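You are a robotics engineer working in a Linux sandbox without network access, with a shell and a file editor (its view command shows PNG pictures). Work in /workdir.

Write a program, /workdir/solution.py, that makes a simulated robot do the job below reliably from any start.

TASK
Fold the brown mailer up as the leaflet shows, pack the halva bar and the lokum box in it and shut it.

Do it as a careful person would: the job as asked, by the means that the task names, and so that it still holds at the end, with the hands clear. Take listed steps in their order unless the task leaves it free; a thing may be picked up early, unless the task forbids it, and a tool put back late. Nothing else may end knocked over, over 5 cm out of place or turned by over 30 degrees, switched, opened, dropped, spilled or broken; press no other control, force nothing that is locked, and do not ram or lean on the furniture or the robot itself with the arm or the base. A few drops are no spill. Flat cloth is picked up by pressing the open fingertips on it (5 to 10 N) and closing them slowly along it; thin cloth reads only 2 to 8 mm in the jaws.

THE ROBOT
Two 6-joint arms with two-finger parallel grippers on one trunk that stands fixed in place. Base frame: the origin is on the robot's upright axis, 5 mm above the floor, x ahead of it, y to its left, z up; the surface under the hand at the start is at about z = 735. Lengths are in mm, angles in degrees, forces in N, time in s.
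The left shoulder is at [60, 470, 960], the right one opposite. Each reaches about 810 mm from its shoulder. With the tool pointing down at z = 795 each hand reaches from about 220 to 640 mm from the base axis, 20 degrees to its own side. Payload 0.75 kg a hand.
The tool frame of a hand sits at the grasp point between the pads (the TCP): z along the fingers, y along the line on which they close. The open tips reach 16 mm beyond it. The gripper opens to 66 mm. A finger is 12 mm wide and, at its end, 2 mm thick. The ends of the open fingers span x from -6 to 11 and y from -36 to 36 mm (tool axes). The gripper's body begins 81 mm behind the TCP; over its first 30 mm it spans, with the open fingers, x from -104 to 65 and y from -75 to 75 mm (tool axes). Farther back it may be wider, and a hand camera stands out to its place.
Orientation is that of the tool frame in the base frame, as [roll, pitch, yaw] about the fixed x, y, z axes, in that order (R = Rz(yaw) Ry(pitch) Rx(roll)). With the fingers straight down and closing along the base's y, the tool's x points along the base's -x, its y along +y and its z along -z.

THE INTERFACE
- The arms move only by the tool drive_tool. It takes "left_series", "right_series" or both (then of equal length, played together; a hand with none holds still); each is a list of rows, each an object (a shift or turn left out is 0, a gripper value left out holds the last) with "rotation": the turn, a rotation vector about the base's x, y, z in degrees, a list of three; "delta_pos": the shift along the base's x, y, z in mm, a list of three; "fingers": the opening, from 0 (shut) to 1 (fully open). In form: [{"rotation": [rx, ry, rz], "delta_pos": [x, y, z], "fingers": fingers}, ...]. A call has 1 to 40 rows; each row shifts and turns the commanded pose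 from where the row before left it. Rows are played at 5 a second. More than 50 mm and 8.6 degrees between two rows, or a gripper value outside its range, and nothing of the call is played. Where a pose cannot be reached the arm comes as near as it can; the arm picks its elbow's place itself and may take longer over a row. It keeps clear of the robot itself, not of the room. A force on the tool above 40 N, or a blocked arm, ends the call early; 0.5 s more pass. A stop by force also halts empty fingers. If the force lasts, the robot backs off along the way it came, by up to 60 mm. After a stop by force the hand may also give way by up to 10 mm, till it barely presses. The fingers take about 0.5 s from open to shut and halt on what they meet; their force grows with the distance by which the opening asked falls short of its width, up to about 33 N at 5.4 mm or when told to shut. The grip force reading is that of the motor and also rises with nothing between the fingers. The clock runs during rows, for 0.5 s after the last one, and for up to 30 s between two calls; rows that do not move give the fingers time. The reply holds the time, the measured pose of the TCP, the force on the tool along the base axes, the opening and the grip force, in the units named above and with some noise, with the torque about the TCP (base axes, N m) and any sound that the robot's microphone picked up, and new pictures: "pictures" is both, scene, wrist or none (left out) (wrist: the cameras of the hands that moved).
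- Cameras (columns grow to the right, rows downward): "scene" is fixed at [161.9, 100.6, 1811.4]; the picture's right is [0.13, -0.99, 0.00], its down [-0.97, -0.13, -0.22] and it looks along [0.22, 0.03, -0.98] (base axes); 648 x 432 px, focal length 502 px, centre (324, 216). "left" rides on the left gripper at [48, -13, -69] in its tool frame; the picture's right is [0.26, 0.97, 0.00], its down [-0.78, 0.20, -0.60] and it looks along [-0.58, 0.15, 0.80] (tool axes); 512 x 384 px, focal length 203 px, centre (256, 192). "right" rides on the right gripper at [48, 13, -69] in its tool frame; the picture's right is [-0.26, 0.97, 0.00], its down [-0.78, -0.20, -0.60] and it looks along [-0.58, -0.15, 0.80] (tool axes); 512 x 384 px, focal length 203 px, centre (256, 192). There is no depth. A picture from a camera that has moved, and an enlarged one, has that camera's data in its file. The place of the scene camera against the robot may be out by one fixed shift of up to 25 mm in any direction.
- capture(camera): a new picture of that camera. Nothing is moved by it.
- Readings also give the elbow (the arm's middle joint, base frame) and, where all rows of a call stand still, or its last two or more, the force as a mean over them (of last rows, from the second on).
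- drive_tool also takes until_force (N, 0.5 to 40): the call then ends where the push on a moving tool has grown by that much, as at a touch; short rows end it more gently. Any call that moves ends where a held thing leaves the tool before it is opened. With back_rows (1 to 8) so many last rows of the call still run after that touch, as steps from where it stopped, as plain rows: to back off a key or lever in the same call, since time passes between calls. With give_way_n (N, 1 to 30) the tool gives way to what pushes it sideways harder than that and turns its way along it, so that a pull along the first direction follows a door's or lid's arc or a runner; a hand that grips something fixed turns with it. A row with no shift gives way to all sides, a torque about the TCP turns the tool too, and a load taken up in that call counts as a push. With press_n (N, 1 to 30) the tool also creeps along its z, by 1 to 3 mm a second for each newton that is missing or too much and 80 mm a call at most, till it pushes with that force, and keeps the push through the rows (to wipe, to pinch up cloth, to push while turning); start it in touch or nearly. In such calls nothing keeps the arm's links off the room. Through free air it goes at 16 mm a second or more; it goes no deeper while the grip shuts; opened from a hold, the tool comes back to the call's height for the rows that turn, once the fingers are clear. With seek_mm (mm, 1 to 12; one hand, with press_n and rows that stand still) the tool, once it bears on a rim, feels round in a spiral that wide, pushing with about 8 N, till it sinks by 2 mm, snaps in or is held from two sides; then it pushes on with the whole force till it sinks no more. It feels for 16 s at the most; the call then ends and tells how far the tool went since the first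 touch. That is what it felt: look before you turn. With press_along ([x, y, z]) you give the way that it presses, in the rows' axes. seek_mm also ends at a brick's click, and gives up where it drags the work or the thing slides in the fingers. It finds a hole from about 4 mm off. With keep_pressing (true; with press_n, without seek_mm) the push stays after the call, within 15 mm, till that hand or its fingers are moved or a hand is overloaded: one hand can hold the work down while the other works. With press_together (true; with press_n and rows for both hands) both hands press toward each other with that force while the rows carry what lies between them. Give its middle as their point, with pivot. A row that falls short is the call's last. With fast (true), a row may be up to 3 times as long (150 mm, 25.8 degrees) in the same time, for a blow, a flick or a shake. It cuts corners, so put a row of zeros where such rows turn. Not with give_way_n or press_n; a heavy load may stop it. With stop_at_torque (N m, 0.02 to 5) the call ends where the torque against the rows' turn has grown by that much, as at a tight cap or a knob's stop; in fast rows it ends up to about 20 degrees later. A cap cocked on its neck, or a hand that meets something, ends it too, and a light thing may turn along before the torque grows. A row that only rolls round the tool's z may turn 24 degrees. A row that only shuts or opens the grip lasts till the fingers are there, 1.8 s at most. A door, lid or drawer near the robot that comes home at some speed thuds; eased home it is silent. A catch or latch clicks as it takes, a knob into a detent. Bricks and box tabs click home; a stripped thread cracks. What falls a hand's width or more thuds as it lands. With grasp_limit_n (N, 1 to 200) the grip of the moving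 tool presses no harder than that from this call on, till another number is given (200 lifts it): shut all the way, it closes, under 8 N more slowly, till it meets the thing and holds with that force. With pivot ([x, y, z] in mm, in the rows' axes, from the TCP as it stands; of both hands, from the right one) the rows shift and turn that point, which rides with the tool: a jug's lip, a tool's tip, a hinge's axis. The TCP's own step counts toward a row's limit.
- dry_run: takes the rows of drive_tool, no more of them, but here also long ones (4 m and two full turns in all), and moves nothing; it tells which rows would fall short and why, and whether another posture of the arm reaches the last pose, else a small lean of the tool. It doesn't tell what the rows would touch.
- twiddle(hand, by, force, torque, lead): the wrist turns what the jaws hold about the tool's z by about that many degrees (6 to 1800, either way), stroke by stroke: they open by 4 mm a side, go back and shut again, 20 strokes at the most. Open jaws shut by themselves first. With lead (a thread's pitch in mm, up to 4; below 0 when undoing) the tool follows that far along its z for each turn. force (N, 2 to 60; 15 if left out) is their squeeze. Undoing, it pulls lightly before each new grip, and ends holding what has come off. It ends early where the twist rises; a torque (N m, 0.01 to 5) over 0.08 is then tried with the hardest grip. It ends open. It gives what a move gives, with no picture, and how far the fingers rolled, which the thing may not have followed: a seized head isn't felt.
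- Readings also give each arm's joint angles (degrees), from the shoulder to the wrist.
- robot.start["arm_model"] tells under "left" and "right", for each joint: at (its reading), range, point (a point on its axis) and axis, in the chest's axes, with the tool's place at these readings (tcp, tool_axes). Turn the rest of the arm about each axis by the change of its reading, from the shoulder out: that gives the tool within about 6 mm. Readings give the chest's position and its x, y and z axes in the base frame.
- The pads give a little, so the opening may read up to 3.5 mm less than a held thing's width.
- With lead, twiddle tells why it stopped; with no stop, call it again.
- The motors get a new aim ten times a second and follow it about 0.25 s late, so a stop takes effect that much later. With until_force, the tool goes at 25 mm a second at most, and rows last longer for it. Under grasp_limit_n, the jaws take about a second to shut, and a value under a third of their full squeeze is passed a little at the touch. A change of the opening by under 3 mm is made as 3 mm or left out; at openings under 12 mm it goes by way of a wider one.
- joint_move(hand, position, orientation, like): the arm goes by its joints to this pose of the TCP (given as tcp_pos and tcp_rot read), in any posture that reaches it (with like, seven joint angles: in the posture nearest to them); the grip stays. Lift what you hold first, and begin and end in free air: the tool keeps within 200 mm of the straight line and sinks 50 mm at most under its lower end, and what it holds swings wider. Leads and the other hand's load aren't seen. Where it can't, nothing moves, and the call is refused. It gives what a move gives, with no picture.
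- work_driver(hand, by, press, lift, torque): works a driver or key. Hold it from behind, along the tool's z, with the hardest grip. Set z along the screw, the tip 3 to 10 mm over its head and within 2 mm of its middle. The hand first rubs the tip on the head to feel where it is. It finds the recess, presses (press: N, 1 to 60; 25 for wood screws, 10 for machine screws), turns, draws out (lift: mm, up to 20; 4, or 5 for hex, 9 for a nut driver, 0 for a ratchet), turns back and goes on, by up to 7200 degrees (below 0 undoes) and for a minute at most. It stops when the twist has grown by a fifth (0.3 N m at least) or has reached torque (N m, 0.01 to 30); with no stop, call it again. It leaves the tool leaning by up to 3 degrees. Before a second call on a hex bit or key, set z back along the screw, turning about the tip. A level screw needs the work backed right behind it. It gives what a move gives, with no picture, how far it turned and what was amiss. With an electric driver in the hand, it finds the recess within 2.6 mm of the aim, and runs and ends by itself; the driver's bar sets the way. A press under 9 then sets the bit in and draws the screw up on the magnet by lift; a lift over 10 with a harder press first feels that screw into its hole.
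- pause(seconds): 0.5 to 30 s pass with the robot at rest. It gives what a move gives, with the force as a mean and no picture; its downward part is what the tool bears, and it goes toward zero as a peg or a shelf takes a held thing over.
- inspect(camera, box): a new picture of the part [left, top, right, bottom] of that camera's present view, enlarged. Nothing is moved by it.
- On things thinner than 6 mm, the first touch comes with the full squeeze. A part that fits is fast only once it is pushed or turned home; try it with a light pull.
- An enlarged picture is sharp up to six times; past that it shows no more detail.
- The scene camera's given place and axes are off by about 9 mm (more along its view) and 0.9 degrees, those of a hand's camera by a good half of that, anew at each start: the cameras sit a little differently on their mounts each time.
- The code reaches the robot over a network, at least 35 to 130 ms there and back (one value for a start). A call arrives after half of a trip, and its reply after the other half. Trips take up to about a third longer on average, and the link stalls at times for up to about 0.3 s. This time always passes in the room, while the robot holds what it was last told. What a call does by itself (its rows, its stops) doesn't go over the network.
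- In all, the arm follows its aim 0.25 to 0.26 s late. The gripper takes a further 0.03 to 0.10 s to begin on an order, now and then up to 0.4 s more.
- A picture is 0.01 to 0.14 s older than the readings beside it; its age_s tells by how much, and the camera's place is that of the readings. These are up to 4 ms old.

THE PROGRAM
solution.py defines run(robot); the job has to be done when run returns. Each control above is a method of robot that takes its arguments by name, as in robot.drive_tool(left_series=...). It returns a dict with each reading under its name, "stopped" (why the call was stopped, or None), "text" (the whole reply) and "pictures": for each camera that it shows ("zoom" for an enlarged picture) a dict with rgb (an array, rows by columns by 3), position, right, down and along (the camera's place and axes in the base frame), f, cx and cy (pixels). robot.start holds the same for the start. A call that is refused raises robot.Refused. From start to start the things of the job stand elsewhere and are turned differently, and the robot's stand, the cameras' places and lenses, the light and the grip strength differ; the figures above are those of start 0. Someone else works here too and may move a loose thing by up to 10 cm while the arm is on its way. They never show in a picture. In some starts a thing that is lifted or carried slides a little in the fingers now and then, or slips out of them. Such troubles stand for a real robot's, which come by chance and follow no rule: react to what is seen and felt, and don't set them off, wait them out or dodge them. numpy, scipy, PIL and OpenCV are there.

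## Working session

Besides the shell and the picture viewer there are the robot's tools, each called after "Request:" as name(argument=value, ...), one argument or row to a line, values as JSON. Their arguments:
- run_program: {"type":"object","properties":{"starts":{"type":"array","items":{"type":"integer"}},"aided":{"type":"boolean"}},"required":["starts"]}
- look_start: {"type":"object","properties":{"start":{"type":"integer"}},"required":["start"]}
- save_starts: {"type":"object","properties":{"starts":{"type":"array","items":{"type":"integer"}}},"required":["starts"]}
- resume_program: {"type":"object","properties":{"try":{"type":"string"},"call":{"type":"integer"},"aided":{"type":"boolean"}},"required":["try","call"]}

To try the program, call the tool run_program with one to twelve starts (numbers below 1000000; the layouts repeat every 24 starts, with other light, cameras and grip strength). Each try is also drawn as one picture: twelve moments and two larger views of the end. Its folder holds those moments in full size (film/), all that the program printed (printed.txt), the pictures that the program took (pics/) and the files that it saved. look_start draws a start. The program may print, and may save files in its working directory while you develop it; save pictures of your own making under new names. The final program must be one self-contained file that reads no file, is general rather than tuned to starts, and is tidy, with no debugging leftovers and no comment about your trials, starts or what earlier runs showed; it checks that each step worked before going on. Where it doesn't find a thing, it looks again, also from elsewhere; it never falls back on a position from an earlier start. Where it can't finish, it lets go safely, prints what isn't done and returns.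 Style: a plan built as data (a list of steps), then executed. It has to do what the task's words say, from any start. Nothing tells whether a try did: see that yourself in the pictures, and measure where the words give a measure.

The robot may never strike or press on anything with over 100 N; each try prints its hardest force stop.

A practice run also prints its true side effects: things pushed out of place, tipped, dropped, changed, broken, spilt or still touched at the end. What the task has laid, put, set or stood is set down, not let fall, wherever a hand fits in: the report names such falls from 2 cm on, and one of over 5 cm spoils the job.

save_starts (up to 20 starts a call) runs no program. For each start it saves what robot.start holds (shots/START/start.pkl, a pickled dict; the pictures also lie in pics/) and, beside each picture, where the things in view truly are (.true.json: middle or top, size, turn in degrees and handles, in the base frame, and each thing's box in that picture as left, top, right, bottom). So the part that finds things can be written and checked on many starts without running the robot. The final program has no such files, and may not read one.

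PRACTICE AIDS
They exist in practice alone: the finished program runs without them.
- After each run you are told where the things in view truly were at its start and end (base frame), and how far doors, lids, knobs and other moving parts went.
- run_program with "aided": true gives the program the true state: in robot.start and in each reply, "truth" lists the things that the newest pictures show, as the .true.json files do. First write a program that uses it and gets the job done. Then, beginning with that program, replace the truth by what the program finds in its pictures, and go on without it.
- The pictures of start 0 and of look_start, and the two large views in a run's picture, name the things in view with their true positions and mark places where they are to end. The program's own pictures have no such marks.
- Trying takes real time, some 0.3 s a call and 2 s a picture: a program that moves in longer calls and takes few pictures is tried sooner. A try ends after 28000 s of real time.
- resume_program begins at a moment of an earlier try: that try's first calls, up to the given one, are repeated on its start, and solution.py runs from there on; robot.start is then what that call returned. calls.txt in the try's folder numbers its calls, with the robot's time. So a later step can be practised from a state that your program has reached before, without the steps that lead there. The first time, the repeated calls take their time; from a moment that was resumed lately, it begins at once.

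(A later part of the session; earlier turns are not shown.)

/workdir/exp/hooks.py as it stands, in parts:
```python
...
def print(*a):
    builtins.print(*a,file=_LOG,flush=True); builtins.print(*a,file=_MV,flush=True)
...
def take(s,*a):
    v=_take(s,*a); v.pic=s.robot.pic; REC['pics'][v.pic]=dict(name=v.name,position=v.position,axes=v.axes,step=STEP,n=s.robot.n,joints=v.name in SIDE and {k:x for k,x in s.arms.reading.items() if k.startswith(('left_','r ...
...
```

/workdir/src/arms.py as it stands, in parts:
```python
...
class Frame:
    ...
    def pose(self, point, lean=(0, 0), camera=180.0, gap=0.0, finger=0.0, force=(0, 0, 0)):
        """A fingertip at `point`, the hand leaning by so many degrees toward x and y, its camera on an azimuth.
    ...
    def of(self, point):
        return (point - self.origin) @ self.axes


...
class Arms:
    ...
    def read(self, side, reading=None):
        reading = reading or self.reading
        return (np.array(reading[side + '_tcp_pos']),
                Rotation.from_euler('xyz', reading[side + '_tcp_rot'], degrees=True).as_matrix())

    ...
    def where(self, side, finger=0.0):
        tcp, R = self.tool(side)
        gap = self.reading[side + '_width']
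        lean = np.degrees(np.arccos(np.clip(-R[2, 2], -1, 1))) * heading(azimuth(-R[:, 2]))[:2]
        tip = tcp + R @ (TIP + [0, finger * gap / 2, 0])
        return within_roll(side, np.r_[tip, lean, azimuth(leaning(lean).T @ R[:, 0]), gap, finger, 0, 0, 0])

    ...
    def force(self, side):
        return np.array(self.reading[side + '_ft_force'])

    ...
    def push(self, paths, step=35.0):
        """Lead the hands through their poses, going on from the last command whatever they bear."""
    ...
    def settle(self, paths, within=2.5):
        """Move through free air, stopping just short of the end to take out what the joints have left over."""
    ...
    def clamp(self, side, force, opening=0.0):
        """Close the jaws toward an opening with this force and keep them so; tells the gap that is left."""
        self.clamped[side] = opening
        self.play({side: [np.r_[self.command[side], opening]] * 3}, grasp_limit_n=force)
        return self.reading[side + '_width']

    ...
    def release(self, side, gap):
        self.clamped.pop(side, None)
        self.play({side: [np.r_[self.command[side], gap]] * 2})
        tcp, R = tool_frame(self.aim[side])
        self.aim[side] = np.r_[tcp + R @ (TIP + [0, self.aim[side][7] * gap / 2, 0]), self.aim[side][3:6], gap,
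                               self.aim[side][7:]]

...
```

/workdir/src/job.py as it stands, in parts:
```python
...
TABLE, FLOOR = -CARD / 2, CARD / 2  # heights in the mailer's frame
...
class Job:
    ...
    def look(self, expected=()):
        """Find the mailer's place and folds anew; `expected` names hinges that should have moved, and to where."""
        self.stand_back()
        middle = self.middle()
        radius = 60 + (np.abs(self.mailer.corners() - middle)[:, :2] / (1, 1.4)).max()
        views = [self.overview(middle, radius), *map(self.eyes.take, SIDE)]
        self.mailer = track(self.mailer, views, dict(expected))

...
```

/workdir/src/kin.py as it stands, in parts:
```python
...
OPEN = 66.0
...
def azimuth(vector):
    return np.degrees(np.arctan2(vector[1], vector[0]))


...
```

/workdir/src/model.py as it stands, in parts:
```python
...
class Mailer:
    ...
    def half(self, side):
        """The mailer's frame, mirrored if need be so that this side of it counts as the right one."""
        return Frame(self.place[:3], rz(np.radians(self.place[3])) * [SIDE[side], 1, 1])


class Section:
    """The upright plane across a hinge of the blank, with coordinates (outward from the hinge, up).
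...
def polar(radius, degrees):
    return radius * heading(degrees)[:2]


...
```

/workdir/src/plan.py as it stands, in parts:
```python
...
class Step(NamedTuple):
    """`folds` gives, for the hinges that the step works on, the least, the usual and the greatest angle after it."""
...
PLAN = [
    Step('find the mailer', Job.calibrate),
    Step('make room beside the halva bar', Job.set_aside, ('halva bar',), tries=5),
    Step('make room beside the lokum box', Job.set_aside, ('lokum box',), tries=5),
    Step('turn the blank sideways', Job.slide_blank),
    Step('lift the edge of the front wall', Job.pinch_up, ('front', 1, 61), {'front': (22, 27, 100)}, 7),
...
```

```bash
cd /workdir && sed -n 330,640p src/job.py
```

```text
            self.arms.push({grip.side: [grip.pose(88, place) for place in np.linspace(grip.place, goal, 6)]})
            self.mailer.place = grip.place = goal
        return grip

    def raise_back_wall(self):
        """Lift the lid by its flap and push it toward the held front wall, which raises the back wall."""
        arms, side = self.arms, self.lid_hand
        grip, half = self.carry(OTHER[side], self.station(*RAISING)), self.mailer.half(side)
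        flap, back = Section(half, 'flap', -1, 35), Section(half, 'back', -1, 35)
        arms.settle({side: [flap.pose((70, 110), 52, 44), flap.pose(polar(75, 36), 52, 44),
                            flap.pose(polar(24, 38), 52, 24)]})
        arms.grip_card(side)

        def swing(*stages):
            paths = {side: [], grip.side: []}
            for angle, push in stages:
                slope = angle + np.interp(angle, (0, 15, 30, 60), (36, 12, -6, -20))
                point = polar(177, angle) + polar(24, slope) - (2.5 * push * polar(1, angle)[1] ** 2, 0)
                paths[side].append(back.pose(point, 90 - slope, CARD, 0, (-push, 0)))
                paths[grip.side].append(grip.pose(86, force=(-push, 0)))
            arms.push(paths)

        swing((8, 0), (18, 1), (30, 2), (45, 3), (60, 4), (78, 4.3), (98, 4.2))
        arms.wait(SETTING_TIME)
        swing((78, 2.6), (62, 1.3), (54, 0))
        arms.release(side, 40)
        arms.move({side: back.pose(polar(265, 50), 52, 40)})

    def fold_back_wall(self):
        """Push the back wall far over with the fingertips, while the other hand pulls the front wall aside."""
        arms, side = self.arms, self.lid_hand
        grip = self.carry(OTHER[side], self.station(*RAISING))
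        back = Section(self.mailer.half(side), 'back', -1, 35)

        def swing(*stages):
            paths = {side: [], grip.side: []}
            for angle, effort in stages:
                force = effort * polar(min(crease(190, angle), 6.8 * (angle - 44)) / 60, angle + 105)
                point = polar(np.interp(angle, (90, 140), (76, 62)), angle) + polar(4, angle - 90)
                paths[side].append(back.pose(point, np.interp(angle, (70, 100, 160), (70, 50, 15)), force=force))
                paths[grip.side].append(grip.pose(np.interp(angle, (85, 120), (90, 52)), force=(force[0], 0)))
            arms.push(paths, 12)

        arms.move({side: [back.pose(point, lean) for point, lean in (
            ((245, 170), 50), ((200, 130), 53), ((170, 25), 53), ((80, 20), 55), ((56, 56), 70))]})
        swing(*((angle, 1) for angle in (60, 72, 85, 100, 112, 120, 128)))
        arms.wait(SETTING_TIME)
        swing(*((angle, (angle - 80) / 55) for angle in (120, 110, 100, 80)))
        arms.push({side: back.pose((100, 100), 60)}, 12)
        arms.move({side: back.pose((190, 130), 55)})

    def face_robot(self):
        """Turn the mailer so that each hand has one side of it, unless it lies so."""
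        goal = self.station(*FACING)
        for _ in range(4):
            if self.is_at(goal, 50, 6) and abs(self.mailer.place[0] - goal[0]) < 22:
                return
            self.carry('left' if self.mailer.place[3] < -90 else 'right', goal)
            self.leave_front_wall(88)
            self.look()
        raise Trouble('the mailer does not stay in its place')

    # ------------------------------------------------------------ the ears and the side walls

    def fold_ears(self, side):
        """Sweep one side's ears far in with the fingertips, while the other hand pins the floor down."""
        self.face_robot()
        arms, mailer, holder, half = self.arms, self.mailer, OTHER[side], self.mailer.half(side)

        def at_ear(wall, angle, effort=1.0, off=0.0):
            height = (59 + np.interp(angle, (0, 140), (24, 13))) * PANELS[wall][2][1]
            point, R = on_panel(f'right {wall} ear', (133, height, -7 - off),
                                {wall: np.interp(angle, (0, 50), (mailer[wall], 90)), f'right {wall} ear': angle})
            lean = polar(40, -0.13 * angle) if wall == 'back' else polar(35, 10)
            return half.pose(point, lean, -20, force=1.6 * effort * min(1, angle / 30) * R[:, 2])

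        pin = half.pose((-38, -5, CARD), (-20, 0), 0, OPEN)
        arms.settle({holder: [half.beside(pin, (-90, -20, 135)), shifted(pin, 110 * UP), shifted(pin, 4 * UP)]})
        arms.push({holder: [pin, shifted(pin, force=-21 * UP)]})
        for wall in ('back', 'front'):
            start, end = at_ear(wall, 0, 0, 28), at_ear(wall, 68, 0)
            arms.settle({side: [half.beside(start, (45, 0, 90)), half.beside(start, (35, 0, 0)), start]}, 4)
            arms.push({side: [at_ear(wall, angle) for angle in np.linspace(0, 151, 7)]}, 15)
            arms.wait(SETTING_TIME)
            arms.push({side: [at_ear(wall, 126, 0.5), at_ear(wall, 101, 0), end, shifted(end, 80 * UP)]})
        arms.push({holder: [pin, shifted(pin, 10 * UP), shifted(pin, 110 * UP), half.beside(pin, (-90, -20, 135))]})

    def raise_side_wall(self, side):
        """Tip the mailer up by its front wall, reach under a side panel, and sweep that upright."""
        self.face_robot()
        arms, holder = self.arms, OTHER[side]
        grip = self.take_front_wall(holder, 35, 20, 28)
        self.mailer.place = grip.place = self.station(355, 35, -90, side)

        def under(point, lean, along=-28, push=0):
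            return Section(self.mailer.half(side), 'right outer', -1, along).pose(point, lean, force=(-push, 0))

        arms.push({holder: grip.pose(88, lift=52)}, 15)
        arms.settle({side: [under((160, 130), 42), under((146, 9), 42)]})
        arms.push({side: [under((114, 9), 42), under((105, 30), 45)]}, 15)
        arms.push({holder: [grip.pose(89), grip.pose(90, force=(0, -12))]})
        arms.push({side: [under((80, 60), 48, -8), under((45, 89), 48, -3, 1), under((-11, 103), 48, -3, 2)]}, 15)
        arms.push({side: [under((55, 100), 48, -3), under((105, 100), 48, -3), under((130, 160), 40, -3)],
                   holder: grip.pose(90)})
        self.leave_front_wall(90)

    def at_side_wall(self, side, point, lean=0.0, gap=0.0, force=(0, 0)):
        """The inner fingertip of a hand whose jaws straddle its side wall."""
        return Section(self.mailer.half(side), 'right outer', 1, -3, -15).pose(point, lean, gap, -1, force)

    def straddle(self, side):
        self.arms.settle({side: [self.at_side_wall(side, (-22, z), 0, 38) for z in (130, 75, 14)]})

    def at_back_ear(self, side, back, gap=CARD, press=0.0):
        """A grip on a folded back ear while the back wall stands at this angle."""
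        ear = self.mailer[side + ' back ear']
        y, z = (59, 0) + polar(21, back) + polar(34, back + 90)
        return self.mailer.half(side).pose((95 + polar(34, ear)[0], y, z), polar(back - 65, -ear), 180 - ear, gap,
                                           force=-press * UP)

    def hold_side(self, side):
        """Hold the mailer by its closed side wall, or else by the back ear, which also pulls the back wall upright.

        Gives the pose that holds it firmest.
        """
        arms, half, back = self.arms, self.mailer.half(side), self.mailer['back']
        if self.mailer[side + ' outer'] > 75:
            self.straddle(side)
            arms.grip_card(side, 3)
            arms.aim[side] = self.at_side_wall(side, (-8, 14), 0, 9)
            arms.push({side: shifted(arms.aim[side], force=-10 * UP)})
            return arms.aim[side]
        start = self.at_back_ear(side, back, 30)
        arms.settle({side: [half.beside(start, (0, -40, 130)), half.beside(start, (0, -15, 50)), start]})
        arms.grip_card(side)
        arms.push({side: [self.at_back_ear(side, (back + 82) / 2, press=5), self.at_back_ear(side, 82, press=12)]}, 12)
        return self.at_back_ear(side, 88, press=14)

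    def close_side_wall(self, side):
        """Roll a side wall over the ears, squeeze it shut and drag its tabs down into their slots."""
        self.face_robot()
        arms, holder = self.arms, OTHER[side]
        firm = self.hold_side(holder)
        self.look({'back': max(self.mailer['back'], 82)})
        at = functools.partial(self.at_side_wall, side)
        arms.settle({side: [at((135, 150), 15), at((125, 50), 15)]})
        for paths in ({side: [at((88, 66), 15), at((50, 90), 15, 15, (-1, 0))]},
                      {side: [at((4, 100), 20, 35, (-1, 0)), at((-30, 93), 22, 58, (-2, -1))]},
                      {holder: firm},
                      {side: at((-46, 69), 18, 54, (-1, -2))},
                      {side: [at((-48, 45), 8, 52, (0, -2)), at((-42, 25), 3, 45, (0, -2))]},
                      {side: [at((-33, 16), 0, 36, (0, -2)), at((-26, 12), 0, 28, (0, -1))]}):
            arms.push(paths, 10)
        self.seat_tabs(side)
        arms.push({holder: shifted(firm)})
        arms.release(holder, 30)
        arms.push({hand: self.mailer.half(hand).beside(arms.aim[hand], (0, -30, 115)) for hand in SIDE})

    def seat_tabs(self, side):
        """Squeeze the tabs over their slots and bear down; as the jaws slacken, they drag the inner wall down."""
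        arms, at = self.arms, functools.partial(self.at_side_wall, side)
        for height in (17, 22, 22):
            arms.clamp(side, 33)
            arms.push({side: at((-9, height), 0, 11, (0, 1))}, 6)
            if arms.reading[side + '_width'] > 12:
                raise Trouble('the side wall does not close')
            arms.push({side: at((-9, height - 2), 0, 11, (0, -23))}, 4)
            arms.release(side, 13)
            arms.push({side: at((-10, 28), 0, 13)})
        arms.release(side, 24)
        arms.push({side: at((-15, 30), 0, 24)})

    def press_ridges(self):
        """Press both side walls down on their top edges till all four tabs have clicked home."""
        self.face_robot()
        arms = self.arms

        def on_ridges(*stages):
            return {side: [self.mailer.half(side).pose((91, -5, z), (8, -12), 180, 40, force=-press * UP)
                           for z, press in stages] for side in SIDE}

        for _ in range(3):
            arms.settle(on_ridges((130, 0), (72, 0)))
            arms.push(on_ridges((66, 0), (66, 20), (66, 20)), 5)
            arms.push(on_ridges((68, 0), (130, 0)))
            if arms.clicks >= 4:
                return
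            self.look()
            for side in SIDE:
                self.straddle(side)
                self.seat_tabs(side)
                arms.push({side: self.mailer.half(side).beside(arms.aim[side], (0, -30, 115))})
                self.look()
        raise Trouble('the tabs do not click')

    # ------------------------------------------------------------ the lid

    def fold_wing(self, side):
        """Sweep a wing far in with the fingertips, while the other hand holds the upright lid from above."""
        self.face_robot()
        arms, angles, holder = self.arms, self.mailer.angles, OTHER[side]
        half, other = self.mailer.half(side), self.mailer.half(holder)
        spot, lid = on_panel('lid', (15, 222, 0), angles)

        def at_lid(out, gap, press=0.0):
            return other.pose(spot + out * (lid[:, 1] + (0.36, 0, 0)), (20, 90 - azimuth(lid[1:, 1])), 180,
                              gap, force=-press * lid[:, 1])

        def at_wing(angle, effort=1.0, off=0.0):
            point, R = on_panel('right wing', (127, 197, -np.interp(angle, (0, 90), (9, 6)) - off),
                                {**angles, 'right wing': angle})
            return half.pose(point, (28, np.interp(angle, (0, 90, 150), (0, -3, -14))), -90,
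                             force=3 * effort * min(1, angle / 60) * R[:, 2])

        clear = other.beside(at_lid(100, 40), (110, -90, 0))
        arms.settle({holder: [clear, at_lid(90, 40), at_lid(0, 30)]})
        arms.grip_card(holder)
        arms.push({holder: at_lid(0, CARD, 12)})
        start, end = at_wing(0, 0, 16), at_wing(70, 0)
        arms.settle({side: [half.beside(at_wing(0, 0, -80), (110, 0, 90)), half.beside(start, (70, 0, 40)), start]}, 4)
        arms.push({side: [at_wing(angle) for angle in np.linspace(0, 150, 7)]}, 15)
        arms.wait(SETTING_TIME)
        arms.push({side: [at_wing(125, 0.5), at_wing(100, 0), end, half.beside(end, (70, 0, 60))]})
        arms.push({holder: at_lid(0, CARD)})
        arms.release(holder, 30)
        arms.push({holder: [at_lid(90, 30), clear]})

    def fold_flap(self, side):
        """Take the flap from the side with a level hand, and roll it and the lid forward."""
        self.face_robot()
        arms, mailer, half = self.arms, self.mailer, self.mailer.half(side)
        now = mailer['lid'], mailer['flap']

        def at_flap(lid, flap, press=0.0, gap=CARD, x=66.0, lean=90.0):
            point, _ = on_panel('flap', (x, 267.5, 0), {**mailer.angles, 'lid': lid, 'flap': flap})
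            slope = mailer['back'] - 90 + lid
            return half.pose(point, (lean, 0), 180 + slope + flap, gap,
                             force=press * np.array([0, polar(0.3, slope)[1], -1]))

        arms.settle({side: [at_flap(*now, 0, 40, 190, 50), at_flap(*now, 0, 40, 140), at_flap(*now, 0, 36, 96)]})
        arms.push({side: at_flap(*now, 0, 30)})
        arms.grip_card(side)
        arms.push({side: [at_flap(*np.maximum(now, angles), press) for *angles, press in (
            (*now, 4), (2, 20, 6), (4, 45, 6), (12, 60, 5), (25, 70, 4), (40, 85, 3), (56, 100, 3))]}, 12)
        arms.wait(SETTING_TIME)
        arms.push({side: [at_flap(48, 82, 1), at_flap(40, 62)]}, 12)
        arms.release(side, 20)
        arms.push({side: [at_flap(40, 62, 0, 20, 150), shifted(at_flap(40, 62, 0, 20, 200, 45), 40 * UP)]})

    def shut_lid(self, side):
        """With open jaws across the lid's front edge, bend the flap in behind the front wall and press the lid down.

        The other hand's fingertips keep the box from sliding away.
        """
        self.face_robot()
        arms, mailer, stop, half = self.arms, self.mailer, OTHER[side], self.mailer.half(side)
        sag = 90 - mailer['back']

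        def across(slope, flap, slack=6.0, tuck=0.0, press=0.0):
            angles = {**mailer.angles, 'lid': slope + sag, 'flap': flap}
            (on_flap, _), (R, t) = on_panel('flap', (0, 272.5, -2), angles), panel_frames(angles)['lid']
            _, y, z = (on_flap - t) @ R
            on_lid = R @ (0, y - np.sqrt(64 ** 2 - (z + 2 + slack) ** 2), -2 - slack) + t
            inward = (0, 59, 61) - on_flap
            return half.pose((on_lid + on_flap) / 2, (28, -1.04 * azimuth((on_lid - on_flap)[1:])), 0, 64,
                             force=tuck * inward / np.linalg.norm(inward) + press * R[:, 2])

        def on_lid(slope, lean, press=0.0):
            point, R = on_panel('lid', (0, 178.5, -2), {**mailer.angles, 'lid': slope + sag})
            return half.pose(point + (0, *polar(33, 180 - lean)), (28, lean), 0, OPEN, force=press * R[:, 2])

        def behind(y, z, x=0.0, push=0.0):
            return mailer.half(stop).pose((x, y, z), (55, 18), -90, force=(0, -push, 0))

        slope, flap = mailer['lid'] - sag, mailer['flap']
        arms.settle({side: [shifted(across(slope, flap), z * UP) for z in (70, 10)],
                     stop: [behind(100, 130, 100), behind(85, 50), behind(70, 48)]})
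        for stages in (((slope, flap, 6, 0), (min(slope + 12, 48), flap, 6, 0.5, 0.4), (48, 70, 6, 1.8, 0.5),
                        (52, 90, 5, 2.8, 0.6), (54, 109, 1, 3.4, 0.8)), ((60, 110, 0, 2.5, 2), (68, 110, 0, 2.2, 2.5))):
            arms.push({side: [across(*stage) for stage in stages],
                       stop: [behind(68, 48, push=max(0, stage[3] - 1) if stage[2] else 0) for stage in stages]}, 8)
        arms.push({side: [on_lid(72, -8, 3), on_lid(76, 2, 3.5)], stop: behind(74, 48)}, 12)
        arms.push({side: [on_lid(83, 8, 4), on_lid(90, 10, 5), on_lid(91, 10, 10)]}, 10)
        arms.wait(SETTING_TIME)
        arms.push({side: [on_lid(88, 10), shifted(on_lid(88, 10), 80 * UP)], stop: [behind(85, 50), behind(100, 130)]})

    # ------------------------------------------------------------ when something goes wrong

    def let_go(self):
        """Take the load off both hands, set down what they carry, and draw them back along their fingers."""
        arms, self.grip = self.arms, None
        for side in SIDE:
            with contextlib.suppress(Trouble):
                pose = arms.where(side)
                arms.aim[side][6] = pose[6]
                arms.move({side: pose})
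                if side in arms.clamped and 38 < pose[6] < 55 and self.carried and pose[2] > self.table + 15:
                    arms.move({side: [shifted(pose, (self.table + 95 - pose[2]) * UP),
                                      *(self.carried.pose(z, pose[6]) for z in (88, 0))]}, 20)
            with contextlib.suppress(Trouble):
                if side in arms.clamped:
                    arms.release(side, min(pose[6] + 20, OPEN))
        for side in SIDE:
            with contextlib.suppress(Trouble):
                pose = arms.where(side)
                if np.linalg.norm(self.mailer.corners() - pose[:3], axis=1).min() < 110 or pose[2] < self.table + 80:
                    arms.move({side: shifted(pose, -100 * tool_frame(pose)[1][:, 2])}, 20)
```

```bash
cd /workdir && cat exp/hooks.py tools/build.py tools/sum.py tools/common.py
```

```text
import pickle,builtins,traceback,time,base64,zlib
_LOG=open('out.txt','w'); _MV=open('moves.txt','w')
def print(*a):
    builtins.print(*a,file=_LOG,flush=True); builtins.print(*a,file=_MV,flush=True)
def mprint(*a): builtins.print(*a,file=_MV,flush=True)
np.set_printoptions(suppress=True,precision=1,linewidth=200)
A=lambda *v: np.array(v,float)
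def short(n): return ''.join(w[0].upper() if w in SIDE else w[0] if (w in('front','back') and 'ear' in n) else w[:2].capitalize() if ' ' in n else w for w in n.split())
def true_name(n):
    n=n.replace('brown mailer ','')
    for a,b in ((' wall top',' top'),(' wall',''),('lid wing','wing'),('tuck flap','flap')): n=n.replace(a,b)
    return n
class Proxy:
    def __init__(s,robot,n=0):
        s._r=robot; s.n=n; s.start=robot.start; s.Refused=robot.Refused; s.angles={}; s.place=None; s.tilt=0; s.things={}; s.seen={}; s.told={}; s.pic=0; s.note(robot.start)
    def note(s,r):
        for t in r.get('truth',[]) if r.get('pictures') else []:
            k=true_name(t['name']); s.things[k]=t; s.seen[k]=s.n
            if 'now' in t: s.angles[k]=t['now']
            if t['name']=='brown mailer': s.place=np.r_[t['centre'],wrap(t['yaw'],-90)]; s.tilt=t['tilt']
    def __getattr__(s,name):
        f=getattr(s._r,name)
        def call(**kw):
            s.n+=1; r=f(**kw); s.note(r); s.pic+=name in('capture','inspect')
            if name=='drive_tool':
                ex=[l[:150] for l in r['text'].split('\n') if not l.startswith(('time_s','left_','right_','chest','stops so far','left joints','right joints'))]
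                if ex: print('   !',s.n,*ex)
            return r
        return call
    def tell(s,tag='',age=3):
        if s.place is None: return
        new={k:f'{s.angles[k]:.0f}'+'?'*(s.seen.get(k,-9)<=s.n-age) for k in PANELS if k in s.angles}
        print(s.n,' T',tag,s.place.astype(int),'?'*(s.seen['brown mailer']<=s.n-age)+(f'tilt{s.tilt}' if s.tilt else ''),' '.join(f'{short(k)}={v}' for k,v in new.items() if abs(s.angles[k]-s.told.get(k,0))>1.6))
        s.told.update({k:v for k,v in s.angles.items() if abs(v-s.told.get(k,0))>1.6})
        for k in SWEETS:
            if k in s.things:
                t=s.things[k]; p=A(*t['centre'],t['yaw'],t['tilt'])
                if np.abs(p-s.told.get(k,0)).max()>2.5: print('      ',k,p.astype(int)); s.told[k]=p
_push,_clamp,_take=Arms.push,Arms.clamp,Eyes.take
def push(s,paths,*a,**kw):
    try: _push(s,paths,*a,**kw)
    finally: mprint(s.robot.n,*[f"{h[0]} {JOB.mailer.from_base(s.tip(h))} e{(s.tip(h)-s.aim[h][:3])@_R()} F{s.force(h)@_R()} w{s.reading[h+'_width']}" for h in paths])
    if WATCH and STEP in WATCH: snap('.')
def clamp(s,h,*a):
    w=_clamp(s,h,*a); mprint(s.robot.n,'clamp',h,a,w,s.reading[h+'_finger_force']); return w
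def take(s,*a):
    v=_take(s,*a); v.pic=s.robot.pic; REC['pics'][v.pic]=dict(name=v.name,position=v.position,axes=v.axes,step=STEP,n=s.robot.n,joints=v.name in SIDE and {k:x for k,x in s.arms.reading.items() if k.startswith(('left_','right_'))}); return v
def _R(): return rz(np.radians(JOB.mailer.place[3]))
Arms.push,Arms.clamp,Eyes.take=push,clamp,take
REC=dict(pics={},looks=[]); STEP=0; WATCH=()
def snap(tag='',cam='scene',at=(0,0,30),radius=220):
    v=JOB.eyes.take(cam,JOB.mailer.to_base(at),radius) if cam=='scene' else JOB.eyes.take(cam)
    ROBOT.tell(tag,1)
_track=track
def track(mailer,views,expected,*a):
    r=ROBOT; r.tell(age=5)
    if r.place is not None and not hasattr(JOB,'off'): JOB.off=mailer.place-r.place; print('off',JOB.off)
    REC['looks'].append(dict(step=STEP,n=r.n,pics=[v.pic for v in views],before=(mailer.place.copy(),dict(mailer.angles)),expected=expected,things=dict(r.things),seen=dict(r.seen),off=getattr(JOB,'off',None),hands={h:JOB.arms.where(h) for h in SIDE}))
    if TRUTH: return Mailer(np.r_[r.place[:2]+JOB.off[:2],mailer.place[2],r.place[3]+JOB.off[3]],{**mailer.angles,**expected,**{k:v for k,v in r.angles.items() if r.seen.get(k,0)>r.n-5}})
    t=time.process_time(); m=_track(mailer,views,expected,*a); REC['looks'][-1]['found']=(m.place.copy(),dict(m.angles))
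    if r.place is None: print(r.n,' S',m.place.round().astype(int),' '.join(f'{short(k)}={m[k]:.0f}' for k in PANELS if abs(m[k]-mailer[k])>3))
    else:
        e=m.place-r.place-JOB.off; bad=' '.join(f'{short(k)}={m[k]:.0f}({r.angles[k]:.0f})' for k in r.angles if abs(m[k]-r.angles[k])>6)
        if bad or np.abs(e).max()>2: print('      SEEN',e,bad)
    mprint('track time',round(time.process_time()-t,1)); return m
def state(job):
    return dict(arms={k:v for k,v in vars(job.arms).items() if k not in('robot','reading')},error=job.eyes.error,white=job.eyes.white,mailer=(job.mailer.place,job.mailer.angles),grip=job.grip and vars(job.grip),
        extra={k:v for k,v in vars(job).items() if k not in('robot','arms','eyes','mailer','grip','carried')},n=ROBOT.n,angles=ROBOT.angles)
def run(robot):
    global JOB,ROBOT,STEP
    st=pickle.loads(zlib.decompress(base64.b64decode(STATE))) if STATE else None
    ROBOT=robot=Proxy(robot,st['n'] if st else 0); JOB=job=Job(robot); states={}
    if st:
        vars(job.arms).update(st['arms']); job.eyes.error=st['error']; job.eyes.white=st['white']; job.mailer=Mailer(*st['mailer']); vars(job).update(st['extra'])
        job.grip=st['grip'] and WallGrip(**st['grip']); robot.angles={**st['angles'],**robot.angles}
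    for STEP,step in list(enumerate(PLAN))[FIRST:LAST]:
        print(f'== {STEP} {step.name} (call {robot.n}, {job.arms.reading.get("time_s")} s)')
        try: ok=carry_out(job,step._replace(tries=min(step.tries,TRIES) if step.tries==3 else step.tries))
        except Exception as e: ok=False; print(traceback.format_exc()[-900:])
        REC['white']=job.eyes.white; pickle.dump(REC,open('rec.pkl','wb'))
        if not ok: print('FAILED',STEP,step.name); builtins.print('FAILED',STEP,step.name); break
        states[STEP+1]=pickle.dumps(state(job)); pickle.dump(states,open('states.pkl','wb'))
    print('end',robot.n,job.arms.reading.get('time_s'))
"""build.py [first[:last]] [run folder to resume from] [NAME=value ...] [extra.py] ; 'final' builds the plain program.  TRUTH=1 (look by truth) TRIES=3 WATCH=(steps,)"""
import sys,pickle,base64,zlib,glob,os
a=sys.argv[1:]
src=''.join(open(f'/workdir/src/{m}.py').read() for m in('kin','model','arms','see','track','job','plan'))
if a[:1]!=['final']:
    rng=(a[0] if a else '0').split(':'); first=int(rng[0]); last=int(rng[1]) if len(rng)>1 else None
    st=''
    src+=open('/workdir/exp/hooks.py').read()+'TRUTH=0; TRIES=3\n'
    for x in a[1:]:
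        if x.endswith('.py'): src+=open(x).read()
        elif '=' in x: src+=x+'\n'
        else:
            d=glob.glob(f'/workdir/runs/{x}' if '_' in x else f'/workdir/runs/{x}*')[0]; S=pickle.load(open(d+'/states.pkl','rb')); b=S[max(k for k in S if k<=first)]; st=base64.b64encode(zlib.compress(b)).decode(); print('resume',os.path.basename(d),'call',pickle.loads(b)['n'])
    src+=f'\nFIRST,LAST,STATE={first},{last},{st!r}\n'
compile(src,'solution.py','exec'); open('/workdir/solution.py','w').write(src)
"""sum.py run : one line per start and what is out of the ordinary"""
import sys,glob,re
for d in sorted(glob.glob(f'/workdir/runs/{sys.argv[1]}_*'),key=lambda d:int(d.split('start')[1])):
    L=open(d+'/out.txt').read().split('\n'); step=''; out=[]; cl=[]; looks={}
    for l in L:
        if l.startswith('=='): step=l.split()[1]
        elif 'heard: click' in l: cl.append(f"{step}:{l.count('click')}")
        elif re.match(r'\d+  [TS] ',l): looks[step]=looks.get(step,0)+1
        elif l.startswith(('off','end')) or re.match(r'\s+(halva|lokum)',l) or not l.strip() or ('held thing' in l and step in('4','5')): pass
        else: out.append(f'    [{step}] '+l.strip()[:140])
    usual={'3':3,'4':2,'9':2,'13':2,'14':2}
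    print(d.split('/')[-1],L[-2],'clicks',*cl,'looks',{k:v for k,v in looks.items() if v>usual.get(k,1)})
    n=int(sys.argv[2]) if len(sys.argv)>2 else 8
    for o in out[:n]+(['    ...',out[-1]] if len(out)>n else []): print(o)
import sys,json,glob,pickle,os; sys.path.insert(0,'/workdir/src')
import numpy as np, cv2
from PIL import Image
np.set_printoptions(suppress=True,precision=2,linewidth=220)
def loadpic(f):
    c={k:(np.array(v) if isinstance(v,list) else v) for k,v in json.load(open(f[:-4]+'.json')).items()}
    c['rgb']=np.array(Image.open(f).convert('RGB')); return c
def proj(c,p):
    d=p-c['position']; z=d@c['along']; return np.stack([c['cx']+c['f']*(d@c['right'])/z,c['cy']+c['f']*(d@c['down'])/z],-1)
def truth(s):
    T={}
    for c in ('scene','left','right'):
        for t in json.load(open(f'/workdir/shots/{s}/pics/000_{c}.true.json'))['things']: T[t['name']]=t
    return T
```

```bash
cd /workdir && for s in 7 21 38; do echo "--- $s"; head -30 runs/084_start$s/out.txt | cut -c1-150; done; echo; grep -n -A14 "== 4" runs/084_start7/moves.txt | cut -c1-170; echo; grep -n -A22 "== 4" runs/084_start9/moves.txt | cut -c1-170
```

```text
--- 7
== 0 find the mailer (call 1, 0.0 s)
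37  T  [323  25 732 -66]  
       halva bar [430 289 740  66   0]
       lokum box [ 589 -190  740 -105    0]
off [-3.7  1.   1.6  0.2]
== 1 make room beside the halva bar (call 37, 67.0 s)
65  T  [323  25 732 -66]  
       halva bar [488 400 740   0   0]
== 2 make room beside the lokum box (call 65, 118.0 s)
93  T  [323  25 732 -66]  
       lokum box [ 531 -327  740    1    0]
== 3 turn the blank sideways (call 93, 174.1 s)
100  T  [350  60 732 -24]  
107  T  [353  61 732 -18]  
110  T  [353  61 732 -18]  
== 4 lift the edge of the front wall (call 110, 205.9 s)
122  T  [353  63 732 -18]  
136  T  [353  65 732 -18]  
148  T  [354  68 732 -19]  
161  T  [355  71 732 -19]  
173  T  [355  72 732 -19]  
186  T  [355  72 732 -19]  
199  T  [355  76 733 -18]  front=5
FAILED 4 lift the edge of the front wall
end 199 380.8
--- 21
== 0 find the mailer (call 1, 0.0 s)
37  T  [ 377   78  748 -120]  
       halva bar [450 408 755 -70   0]
       lokum box [ 309 -241  756   91    0]
off [ 3.3  0.8  1.7 -0.6]
== 1 make room beside the halva bar (call 37, 66.6 s)
47  T  [ 377   78  748 -120]  
== 2 make room beside the lokum box (call 47, 89.5 s)
84  T  [ 377   78  748 -120]  
       lokum box [ 483 -401  756 -180    0]
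== 3 turn the blank sideways (call 84, 160.2 s)
93  T  [ 357  -49  748 -157]  
100  T  [ 349  -59  748 -161]  
103  T  [ 349  -59  748 -161]  
== 4 lift the edge of the front wall (call 103, 194.9 s)
116  T  [ 349  -64  748 -161]  
128  T  [ 350  -67  748 -161]  
142  T  [ 351  -71  748 -161]  
155  T  [ 350  -73  748 -160]  
167  T  [ 351  -76  748 -160]  
179  T  [ 353  -79  748 -160]  front=4
191  T  [ 353  -80  748 -160]  front=13
FAILED 4 lift the edge of the front wall
end 191 364.5
--- 38
== 0 find the mailer (call 1, 0.0 s)
37  T  [ 301 -108  746 -124]  
       halva bar [475 153 754 151   0]
       lokum box [ 282 -451  754  -21    0]
off [ 4.4  0.3  1.9 -0.4]
== 1 make room beside the halva bar (call 37, 64.5 s)
71  T  [ 301 -108  746 -124]  
       halva bar [ 466  309  754 -180    0]
== 2 make room beside the lokum box (call 71, 116.3 s)
99  T  [ 301 -108  746 -124]  
       lokum box [ 315 -522  754  -91    0]
== 3 turn the blank sideways (call 99, 163.2 s)
106  T  [ 349  -75  746 -155]  
113  T  [ 344  -65  746 -160]  
116  T  [ 344  -65  746 -160]  
== 4 lift the edge of the front wall (call 116, 194.9 s)
130  T  [ 344  -67  746 -160]  
144  T  [ 345  -72  746 -160]  
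158  T  [ 345  -75  746 -159]  
172  T  [ 344  -76  746 -159]  
186  T  [ 344  -78  746 -159]  
200  T  [ 345  -83  746 -158]  
212  T  [ 345  -85  746 -158]  
FAILED 4 lift the edge of the front wall
end 212 369.0

89:== 4 lift the edge of the front wall (call 110, 205.9 s)
90-111 l [ -37.5 -125.8   20.6] e[-2.5 -1.8  3.1] F[ 1.7 -1.   3.4] w65.6
91-112 l [ -35.  -123.2    3.1] e[ 0.   0.8 -0.4] F[-6.8  8.1  3.5] w65.6
92-113 l [ -33.9 -123.5   -2. ] e[ 1.1 -0.5 -0.5] F[ 3.4 -4.9 16.7] w65.3
93-114 clamp left (20, np.float64(55.0)) 57.5 8.7
94-115 l [-33.7 -62.4   2.1] e[ 1.3 -0.  -0.4] F[ 1.2 -2.9 15.9] w52.7
95-116 l [-34.  -61.7   1.4] e[ 1.   0.7 -0.6] F[-2.1  1.5  8.7] w53.7
96-118 l [-34.9 -60.3  88.2] e[ 0.1  2.1 -2.6] F[-9.4  9.9  0.8] w65.6
97-119 l [-113.3  306.7  181.5] e[-0.7  3.6 -2. ] F[-5.3 -3.4 -1. ] w65.6
98-119
99-120
100-122  T  [353  63 732 -18]  
101-123 l [ -35.1 -130.    21.7] e[-0.1 -6.   4.2] F[ 1.9 -0.7  2.3] w65.6
102-124 l [ -32.5 -123.     3.6] e[2.5 1.  0.1] F[-2.9  1.6  2.4] w65.6
103-125 l [ -35.2 -122.6    1.3] e[-0.2  1.4 -2.2] F[-4.3  3.2  1.9] w65.6

82:== 4 lift the edge of the front wall (call 106, 191.0 s)
83-107 l [ -35.  -127.9   19.7] e[ 0.  -3.9  2.2] F[ 1.6 -1.2  3.9] w66.1
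84-108 l [ -33.3 -122.6    4.1] e[1.7 1.4 0.6] F[ 1.7 -0.8  2.2] w66.1
85-109 l [ -34.3 -121.9   -2.4] e[ 0.7  1.1 -0.9] F[ 2.  -3.2 15. ] w66.1
86-110 clamp left (20, np.float64(55.0)) 57.4 9.3
87-111 l [-33.6 -59.4   1.2] e[ 1.4  1.3 -0.8] F[ 3.4 -3.3 15.7] w52.8
88-112 l [-34.1 -59.3   1. ] e[ 0.9  1.4 -0.6] F[-3.8  3.3 11.1] w53.6
89-114 l [-34.6 -57.4  89.3] e[ 0.4  3.3 -1.1] F[-9.9 10.1  0.9] w66.1
90-115 l [-131.5  295.5  181.7] e[ 0.3 -1.1 -1.8] F[-5.4 -3.6  0.2] w66.1
91-115
92-116
93-118  T  [353  60 735 -21]  front=5
94-119 l [ -36.4 -125.6   20.7] e[-1.4 -1.8  3.2] F[ 1.8 -1.   2.9] w66.1
95-120 l [ -36.2 -122.3    1.6] e[-1.2  1.5 -1.9] F[-6.6  5.3  2.3] w66.1
96-121 l [ -34.6 -123.4    1.3] e[ 0.4  0.4 -2.2] F[ 3.2 -2.6  0.2] w66.1
97-122 l [ -34.3 -123.5   -2.6] e[ 0.7 -0.7 -1.1] F[ 3.8 -4.3 14.8] w65.7
98-123 clamp left (20, np.float64(54.79488059590023)) 58.5 12.5
99-124 l [-33.2 -60.7   3.3] e[1.8 0.3 1.6] F[ 0.6  1.1 18.6] w55.9
100-125 l [-33.3 -62.1   2.8] e[ 1.7 -1.1  1.7] F[-6.5  4.2 14.3] w56.2
101-127 l [-33.1 -60.3  90.3] e[1.9 0.7 0.2] F[-10.3  10.4   0.3] w66.1
102-128 l [-134.7  297.   180.7] e[-0.9  1.  -2.8] F[-5.8 -4.2 -1.1] w66.1
103-128
104-129
```

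```bash
cd /workdir && for s in 7 21 38 29 34 9 3 2 18 47 12; do echo "--- $s $(grep off runs/084_start$s/out.txt | head -1)"; awk '/== 4/{p=1} /== 6/{p=0} p' runs/084_start$s/moves.txt | python3 -c "
import sys,re
L=sys.stdin.read().split('\n')
for i,l in enumerate(L):
    if l.startswith('== 5'): print('  flap')
    if 'clamp' in l:
        pre=re.findall(r'\[(.*?)\]',L[i-1]); nx=[x for x in L[i+1:i+4] if re.match(r'\d+ [lr] ',x)][0]; post=re.findall(r'\[(.*?)\]',nx)
        T=[x for x in L[i:i+14] if '  T ' in x][0]
        print('  pre',pre[0].split()[1:], 'w',l.split()[-2:], 'post',post[0].split()[1:],nx.split()[-1],'|',T.split(']')[1])
"; done
```

```text
--- 7 off [-3.7  1.   1.6  0.2]
  pre ['-123.5', '-2.'] w ['57.5', '8.7'] post ['-62.4', '2.1'] w52.7 |   
  pre ['-123.3', '-1.7'] w ['57.8', '9.9'] post ['-61.7', '2.4'] w53.0 |   
  pre ['-122.5', '-1.9'] w ['57.1', '7.4'] post ['-61.2', '2.4'] w52.4 |   
  pre ['-122.6', '-2.2'] w ['58.8', '12.7'] post ['-59.6', '1.9'] w53.4 |   
  pre ['-124.', '-2.'] w ['58.5', '12.8'] post ['-62.5', '1.8'] w52.7 |   
  pre ['-123.6', '-2.1'] w ['57.8', '9.6'] post ['-63.5', '2.2'] w53.0 |   
  pre ['-124.9', '-2.1'] w ['58.5', '12.8'] post ['-62.7', '1.7'] w53.0 |   front=5
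--- 21 off [ 3.3  0.8  1.7 -0.6]
  pre ['-123.1', '-1.8'] w ['58.5', '10.4'] post ['-60.8', '2.2'] w52.3 |   
  pre ['-122.9', '-1.9'] w ['58.5', '10.3'] post ['-61.1', '2.1'] w52.3 |   
  pre ['-123.2', '-1.7'] w ['58.5', '10.0'] post ['-59.5', '2.2'] w52.6 |   
  pre ['-124.2', '-1.8'] w ['58.5', '10.6'] post ['-63.2', '2.'] w52.6 |   
  pre ['-124.', '-1.7'] w ['58.1', '7.8'] post ['-61.9', '1.9'] w52.6 |   
  pre ['-123.2', '-1.7'] w ['58.5', '10.3'] post ['-61.5', '2.1'] w53.0 |   front=4
  pre ['-124.6', '-1.6'] w ['58.5', '10.6'] post ['-62.1', '2.3'] w53.0 |   front=13
--- 38 off [ 4.4  0.3  1.9 -0.4]
  pre ['-123.5', '-1.7'] w ['57.3', '5.2'] post ['-61.3', '2.3'] w52.8 |   
  pre ['-122.3', '-1.3'] w ['57.6', '6.2'] post ['-59.4', '2.7'] w52.5 |   
  pre ['-123.4', '-1.6'] w ['56.3', '3.7'] post ['-61.5', '3.'] w52.5 |   
  pre ['-125.', '-1.5'] w ['57.6', '5.9'] post ['-63.8', '2.7'] w52.5 |   
  pre ['-123.7', '-1.5'] w ['57.9', '7.6'] post ['-61.8', '2.2'] w52.8 |   
  pre ['-121.9', '-1.5'] w ['60.8', '14.6'] post ['-57.3', '2.2'] w54.4 |   
  pre ['-124.3', '-1.7'] w ['58.6', '10.3'] post ['-62.9', '2.2'] w52.2 |   
--- 29 off [ 1.4  2.2  2.4 -0. ]
  pre ['-121.6', '-2.4'] w ['57.3', '8.3'] post ['-58.6', '2.3'] w52.9 |   
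  pre ['-124.6', '-2.9'] w ['56.8', '6.4'] post ['-61.5', '2.3'] w53.4 |   front=3
  pre ['-126.6', '-2.7'] w ['56.8', '5.2'] post ['-64.2', '2.3'] w53.1 |   
  pre ['-123.4', '-2.8'] w ['58.9', '13.5'] post ['-59.7', '3.9'] w56.4 |   front=25
  flap
  pre ['292.7', '-0.7'] w ['54.3', '18.6'] post ['238.8', '3.6'] w51.8 |   flap=26
--- 34 off [ 2.8 -0.4  1.7  0.1]
  pre ['-124.', '-1.2'] w ['58.9', '9.8'] post ['-61.6', '2.8'] w52.4 |   
  pre ['-122.3', '-1.1'] w ['58.0', '5.9'] post ['-62.6', '2.8'] w53.0 |   
  pre ['-123.5', '-1.3'] w ['58.9', '8.9'] post ['-60.8', '3.2'] w57.7 |   front=25
  flap
  pre ['292.3', '-1.4'] w ['55.5', '14.4'] post ['235.4', '3.6'] w51.8 |   flap=26
--- 9 off [-1.7 -0.3  1.5 -0.4]
  pre ['-121.9', '-2.4'] w ['57.4', '9.3'] post ['-59.4', '1.2'] w52.8 |   front=5
  pre ['-123.5', '-2.6'] w ['58.5', '12.5'] post ['-60.7', '3.3'] w55.9 |   front=26
  flap
  pre ['293.', '-2.5'] w ['52.1', '8.7'] post ['237.6', '2.7'] w50.9 |   flap=26
--- 3 off [ 2.5 -3.   1.2  0.3]
  pre ['-122.8', '-2.3'] w ['58.9', '8.2'] post ['-60.8', '2.2'] w52.9 |   front=5
  pre ['-125.3', '-2.'] w ['58.0', '6.7'] post ['-60.2', '2.8'] w57.4 |   front=23
  flap
  pre ['293.5', '-1.9'] w ['55.1', '12.7'] post ['237.', '2.6'] w51.7 |   flap=25
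--- 2 off [ 3.1 -1.7  1.2  0.2]
  pre ['-125.3', '-1.2'] w ['58.4', '9.6'] post ['-64.1', '3.3'] w52.8 |   front=9
  pre ['-122.8', '-1.2'] w ['57.7', '12.2'] post ['-61.8', '3.7'] w56.3 |   front=26
  flap
  pre ['291.6', '-2.'] w ['53.9', '15.5'] post ['235.1', '2.6'] w51.4 |   flap=26
--- 18 off [4.1 2.2 0.5 0.5]
  pre ['-123.9', '-2.6'] w ['58.7', '8.6'] post ['-63.2', '2.6'] w52.5 |   front=5
  pre ['-123.', '-2.5'] w ['58.4', '8.1'] post ['-59.', '3.4'] w57.4 |   front=25
  flap
  pre ['293.6', '0.6'] w ['55.5', '13.4'] post ['237.9', '4.7'] w51.8 |   flap=26
--- 47 off [-5.7  0.8 -0.2 -0.3]
  pre ['-125.9', '-1.5'] w ['58.6', '12.4'] post ['-64.', '2.8'] w53.2 |   front=5
  pre ['-125.5', '-1.8'] w ['58.6', '12.7'] post ['-61.', '3.4'] w57.0 |   front=25
  flap
  pre ['292.3', '-2.3'] w ['50.8', '17.2'] post ['235.3', '3.1'] w50.8 |   flap=26
--- 12 off [ 1.7 -1.4  1.8  0.2]
  pre ['-124.5', '-1.9'] w ['58.0', '8.0'] post ['-62.5', '2.1'] w53.6 |   front=4
  pre ['-123.', '-2.'] w ['58.3', '11.9'] post ['-60.8', '3.'] w57.0 |   front=26
  flap
  pre ['292.6', '-2.2'] w ['53.6', '16.3'] post ['237.1', '2.6'] w51.7 |   flap=26
```

```bash
cd /workdir && cat > exp/p1.py <<'EOF'
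def trial(self, name, camera, length, lean0=2.6, press=14, cmd=6, limit=20, steps=(1,-1,-4,-8,-14), along=35):
    arms, side, angle = self.arms, self.lid_hand, max(self.mailer[name], 0)
    section = Section(self.mailer.half(side), name, camera, along)
    edge = polar(length, angle)[0]
    gap = min(OPEN, edge + 7)
    arms.settle({side: [section.pose((edge + 4, z), lean0, gap, 1) for z in (90, TABLE + 5)]})
    f=arms.aim[side][7]
    def st(tag,pic=False):
        o,i=section.of(arms.where(side,f)[:3]),section.of(arms.where(side,-f)[:3])
        if pic: self.eyes.take(side)
        print(f'  {tag:8} out {o} in {i} lean {-azimuth(o-i):.1f} w {arms.reading[side+"_width"]} f {arms.reading[side+"_finger_force"]} F {section.of(arms.force(side))-section.of(np.zeros(3))}', ROBOT.angles.get(name) if pic else '')
    print('trial',name,lean0,press,cmd,limit)
    st('above')
    arms.push({side: [section.pose((edge + 4, TABLE), lean0, gap, 1), section.pose((edge + 3, TABLE), lean0, gap, 1, (0, -press))]})
    st('pre')
    gap = arms.clamp(side, limit, edge - cmd)
    st('clamp',1)
    pivot = section.of(arms.where(side, -arms.aim[side][7])[:3])
    def leant(lean, gap=gap, press=press, up=0):
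        return section.pose(pivot + (0, up + polar(2, -lean)[1]), lean, gap, -1, (0, -press))
    arms.aim[side] = leant(lean0)
    for lean in steps:
        with contextlib.suppress(Trouble): arms.push({side: leant(lean)})
        st(str(lean),1)
    arms.release(side, OPEN)
    arms.push({side: [leant(lean, OPEN, 0), leant(lean, OPEN, 0, 12), leant(0, OPEN, 0, 90)]})
    self.look()
def exp(job):
    trial(job,'front',1,61)
    trial(job,'front',1,61,lean0=4.5)
    trial(job,'flap',-1,55)
PLAN[4]=Step('x',exp)
EOF
python3 tools/build.py 4:5 084_start7 TRUTH=1 exp/p1.py
```

```text
resume 084_start7 call 110
```

Request:
resume_program(
  try="084_start7",
  call=110,
  aided=true,
)

```text
start 7: the program ran to its end; ended at 291 s after 68 calls; force stops 0; side effects: none; picture: runs/085_start7/film.png
truly, at the start (base frame, mm): brown mailer middle [323.0, 25.0, 732.0], turned -66.0 degrees; halva bar middle [430.0, 289.0, 740.0], turned 66.0 degrees; brown mailer inside top [326.0, 27.0, 734.0], turned -66.0 degrees; lokum box middle [589.0, -190.0, 740.0], turned -105.0 degrees; brown mailer right wall top middle [389.0, -123.0, 732.0], turned to 0.0 degrees (shut 90.0, open 0.0); brown mailer right inner wall middle [403.0, -154.0, 732.0], turned to 0.0 degrees (shut 90.0, open 0.0); brown mailer right outer wall middle [376.0, -93.0, 732.0], turned to -0.0 degrees (shut 90.0, open 0.0); brown mailer right back ear middle [453.0, -49.0, 732.0], turned to 0.0 degrees (shut 90.0, open 0.0); brown mailer right front ear middle [292.0, -121.0, 732.0], turned to -0.0 degrees (shut 90.0, open 0.0); brown mailer right lid wing middle [530.0, -2.0, 732.0], turned to 0.0 degrees (shut 90.0, open 0.0); brown mailer back wall middle [405.0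, 62.0, 732.0], turned to -0.0 degrees (shut 90.0, open 0.0); brown mailer front wall middle [241.0, -11.0, 732.0], turned to 0.0 degrees (shut 90.0, open 0.0); brown mailer left back ear middle [354.0, 172.0, 732.0], turned to 0.0 degrees (shut 90.0, open 0.0); brown mailer left lid wing middle [441.0, 198.0, 732.0], turned to 0.0 degrees (shut 90.0, open 0.0); brown mailer lid middle [485.0, 98.0, 732.0], turned to -0.0 degrees (shut 90.0, open 0.0); brown mailer left wall top middle [256.0, 174.0, 732.0], turned to 0.0 degrees (shut 90.0, open 0.0)
truly, at the end (base frame, mm): brown mailer middle [353.0, 62.0, 732.0], turned -18.0 degrees; halva bar middle [488.0, 400.0, 740.0], turned 0.0 degrees; brown mailer inside top [355.0, 66.0, 734.0], turned -18.0 degrees; lokum box middle [531.0, -327.0, 740.0], turned 1.0 degrees; brown mailer front wall middle [326.0, -23.0, 732.0], turned to 0.0 degrees (shut 90.0, open 0.0); brown mailer right front ear middle [441.0, -60.0, 732.0], turned to 0.1 degrees (shut 90.0, open 0.0); brown mailer tuck flap middle [435.0, 310.0, 733.0], turned to 1.6 degrees (shut 90.0, open 0.0); brown mailer left lid wing middle [305.0, 265.0, 732.0], turned to 0.1 degrees (shut 90.0, open 0.0); brown mailer lid middle [409.0, 230.0, 732.0], turned to -0.0 degrees (shut 90.0, open 0.0); brown mailer left front ear middle [211.0, 16.0, 732.0], turned to 0.0 degrees (shut 90.0, open 0.0); brown mailer right outer wall middle [476.0, 21.0, 732.0], turned to 0.0 degrees (shut 90.0, open 0.0); brown mailer left back ear middle [266.0, 183.0, 732.0], turned to 0.0 degrees (shut 90.0, open 0.0); brown mailer right wall top middle [508.0, 11.0, 732.0], turned to 0.0 degrees (shut 90.0, open 0.0); brown mailer right inner wall middle [540.0, 0.0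, 732.0], turned to 0.0 degrees (shut 90.0, open 0.0); brown mailer back wall middle [381.0, 147.0, 732.0], turned to -0.0 degrees (shut 90.0, open 0.0); brown mailer left outer wall middle [231.0, 102.0, 732.0], turned to 0.0 degrees (shut 90.0, open 0.0)
truly, parts that move: brown mailer right wall top turns from 90 (shut) to 0 (open) degrees: 0 at the start, 0 to 0 on the way, 0 at the end; brown mailer right inner wall turns from 90 (shut) to 0 (open) degrees: 0 at the start, 0 to 0 on the way, 0 at the end; brown mailer right outer wall turns from 90 (shut) to 0 (open) degrees: -0 at the start, -0 to -0 on the way, 0 at the end; brown mailer right back ear turns from 90 (shut) to 0 (open) degrees: 0 at the start, 0 to 0 on the way, 0 at the end; brown mailer right front ear turns from 90 (shut) to 0 (open) degrees: -0 at the start, -0 to 0.1 on the way, 0.1 at the end; brown mailer right lid wing turns from 90 (shut) to 0 (open) degrees: 0 at the start, 0 to 0 on the way, 0 at the end; brown mailer back wall turns from 90 (shut) to 0 (open) degrees: -0 at the start, -0 to -0 on the way, -0 at the end; brown mailer front wall turns from 90 (shut) to 0 (open) degrees: 0 at the start, 0 to 10.3 on the way, 0 at the end
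```

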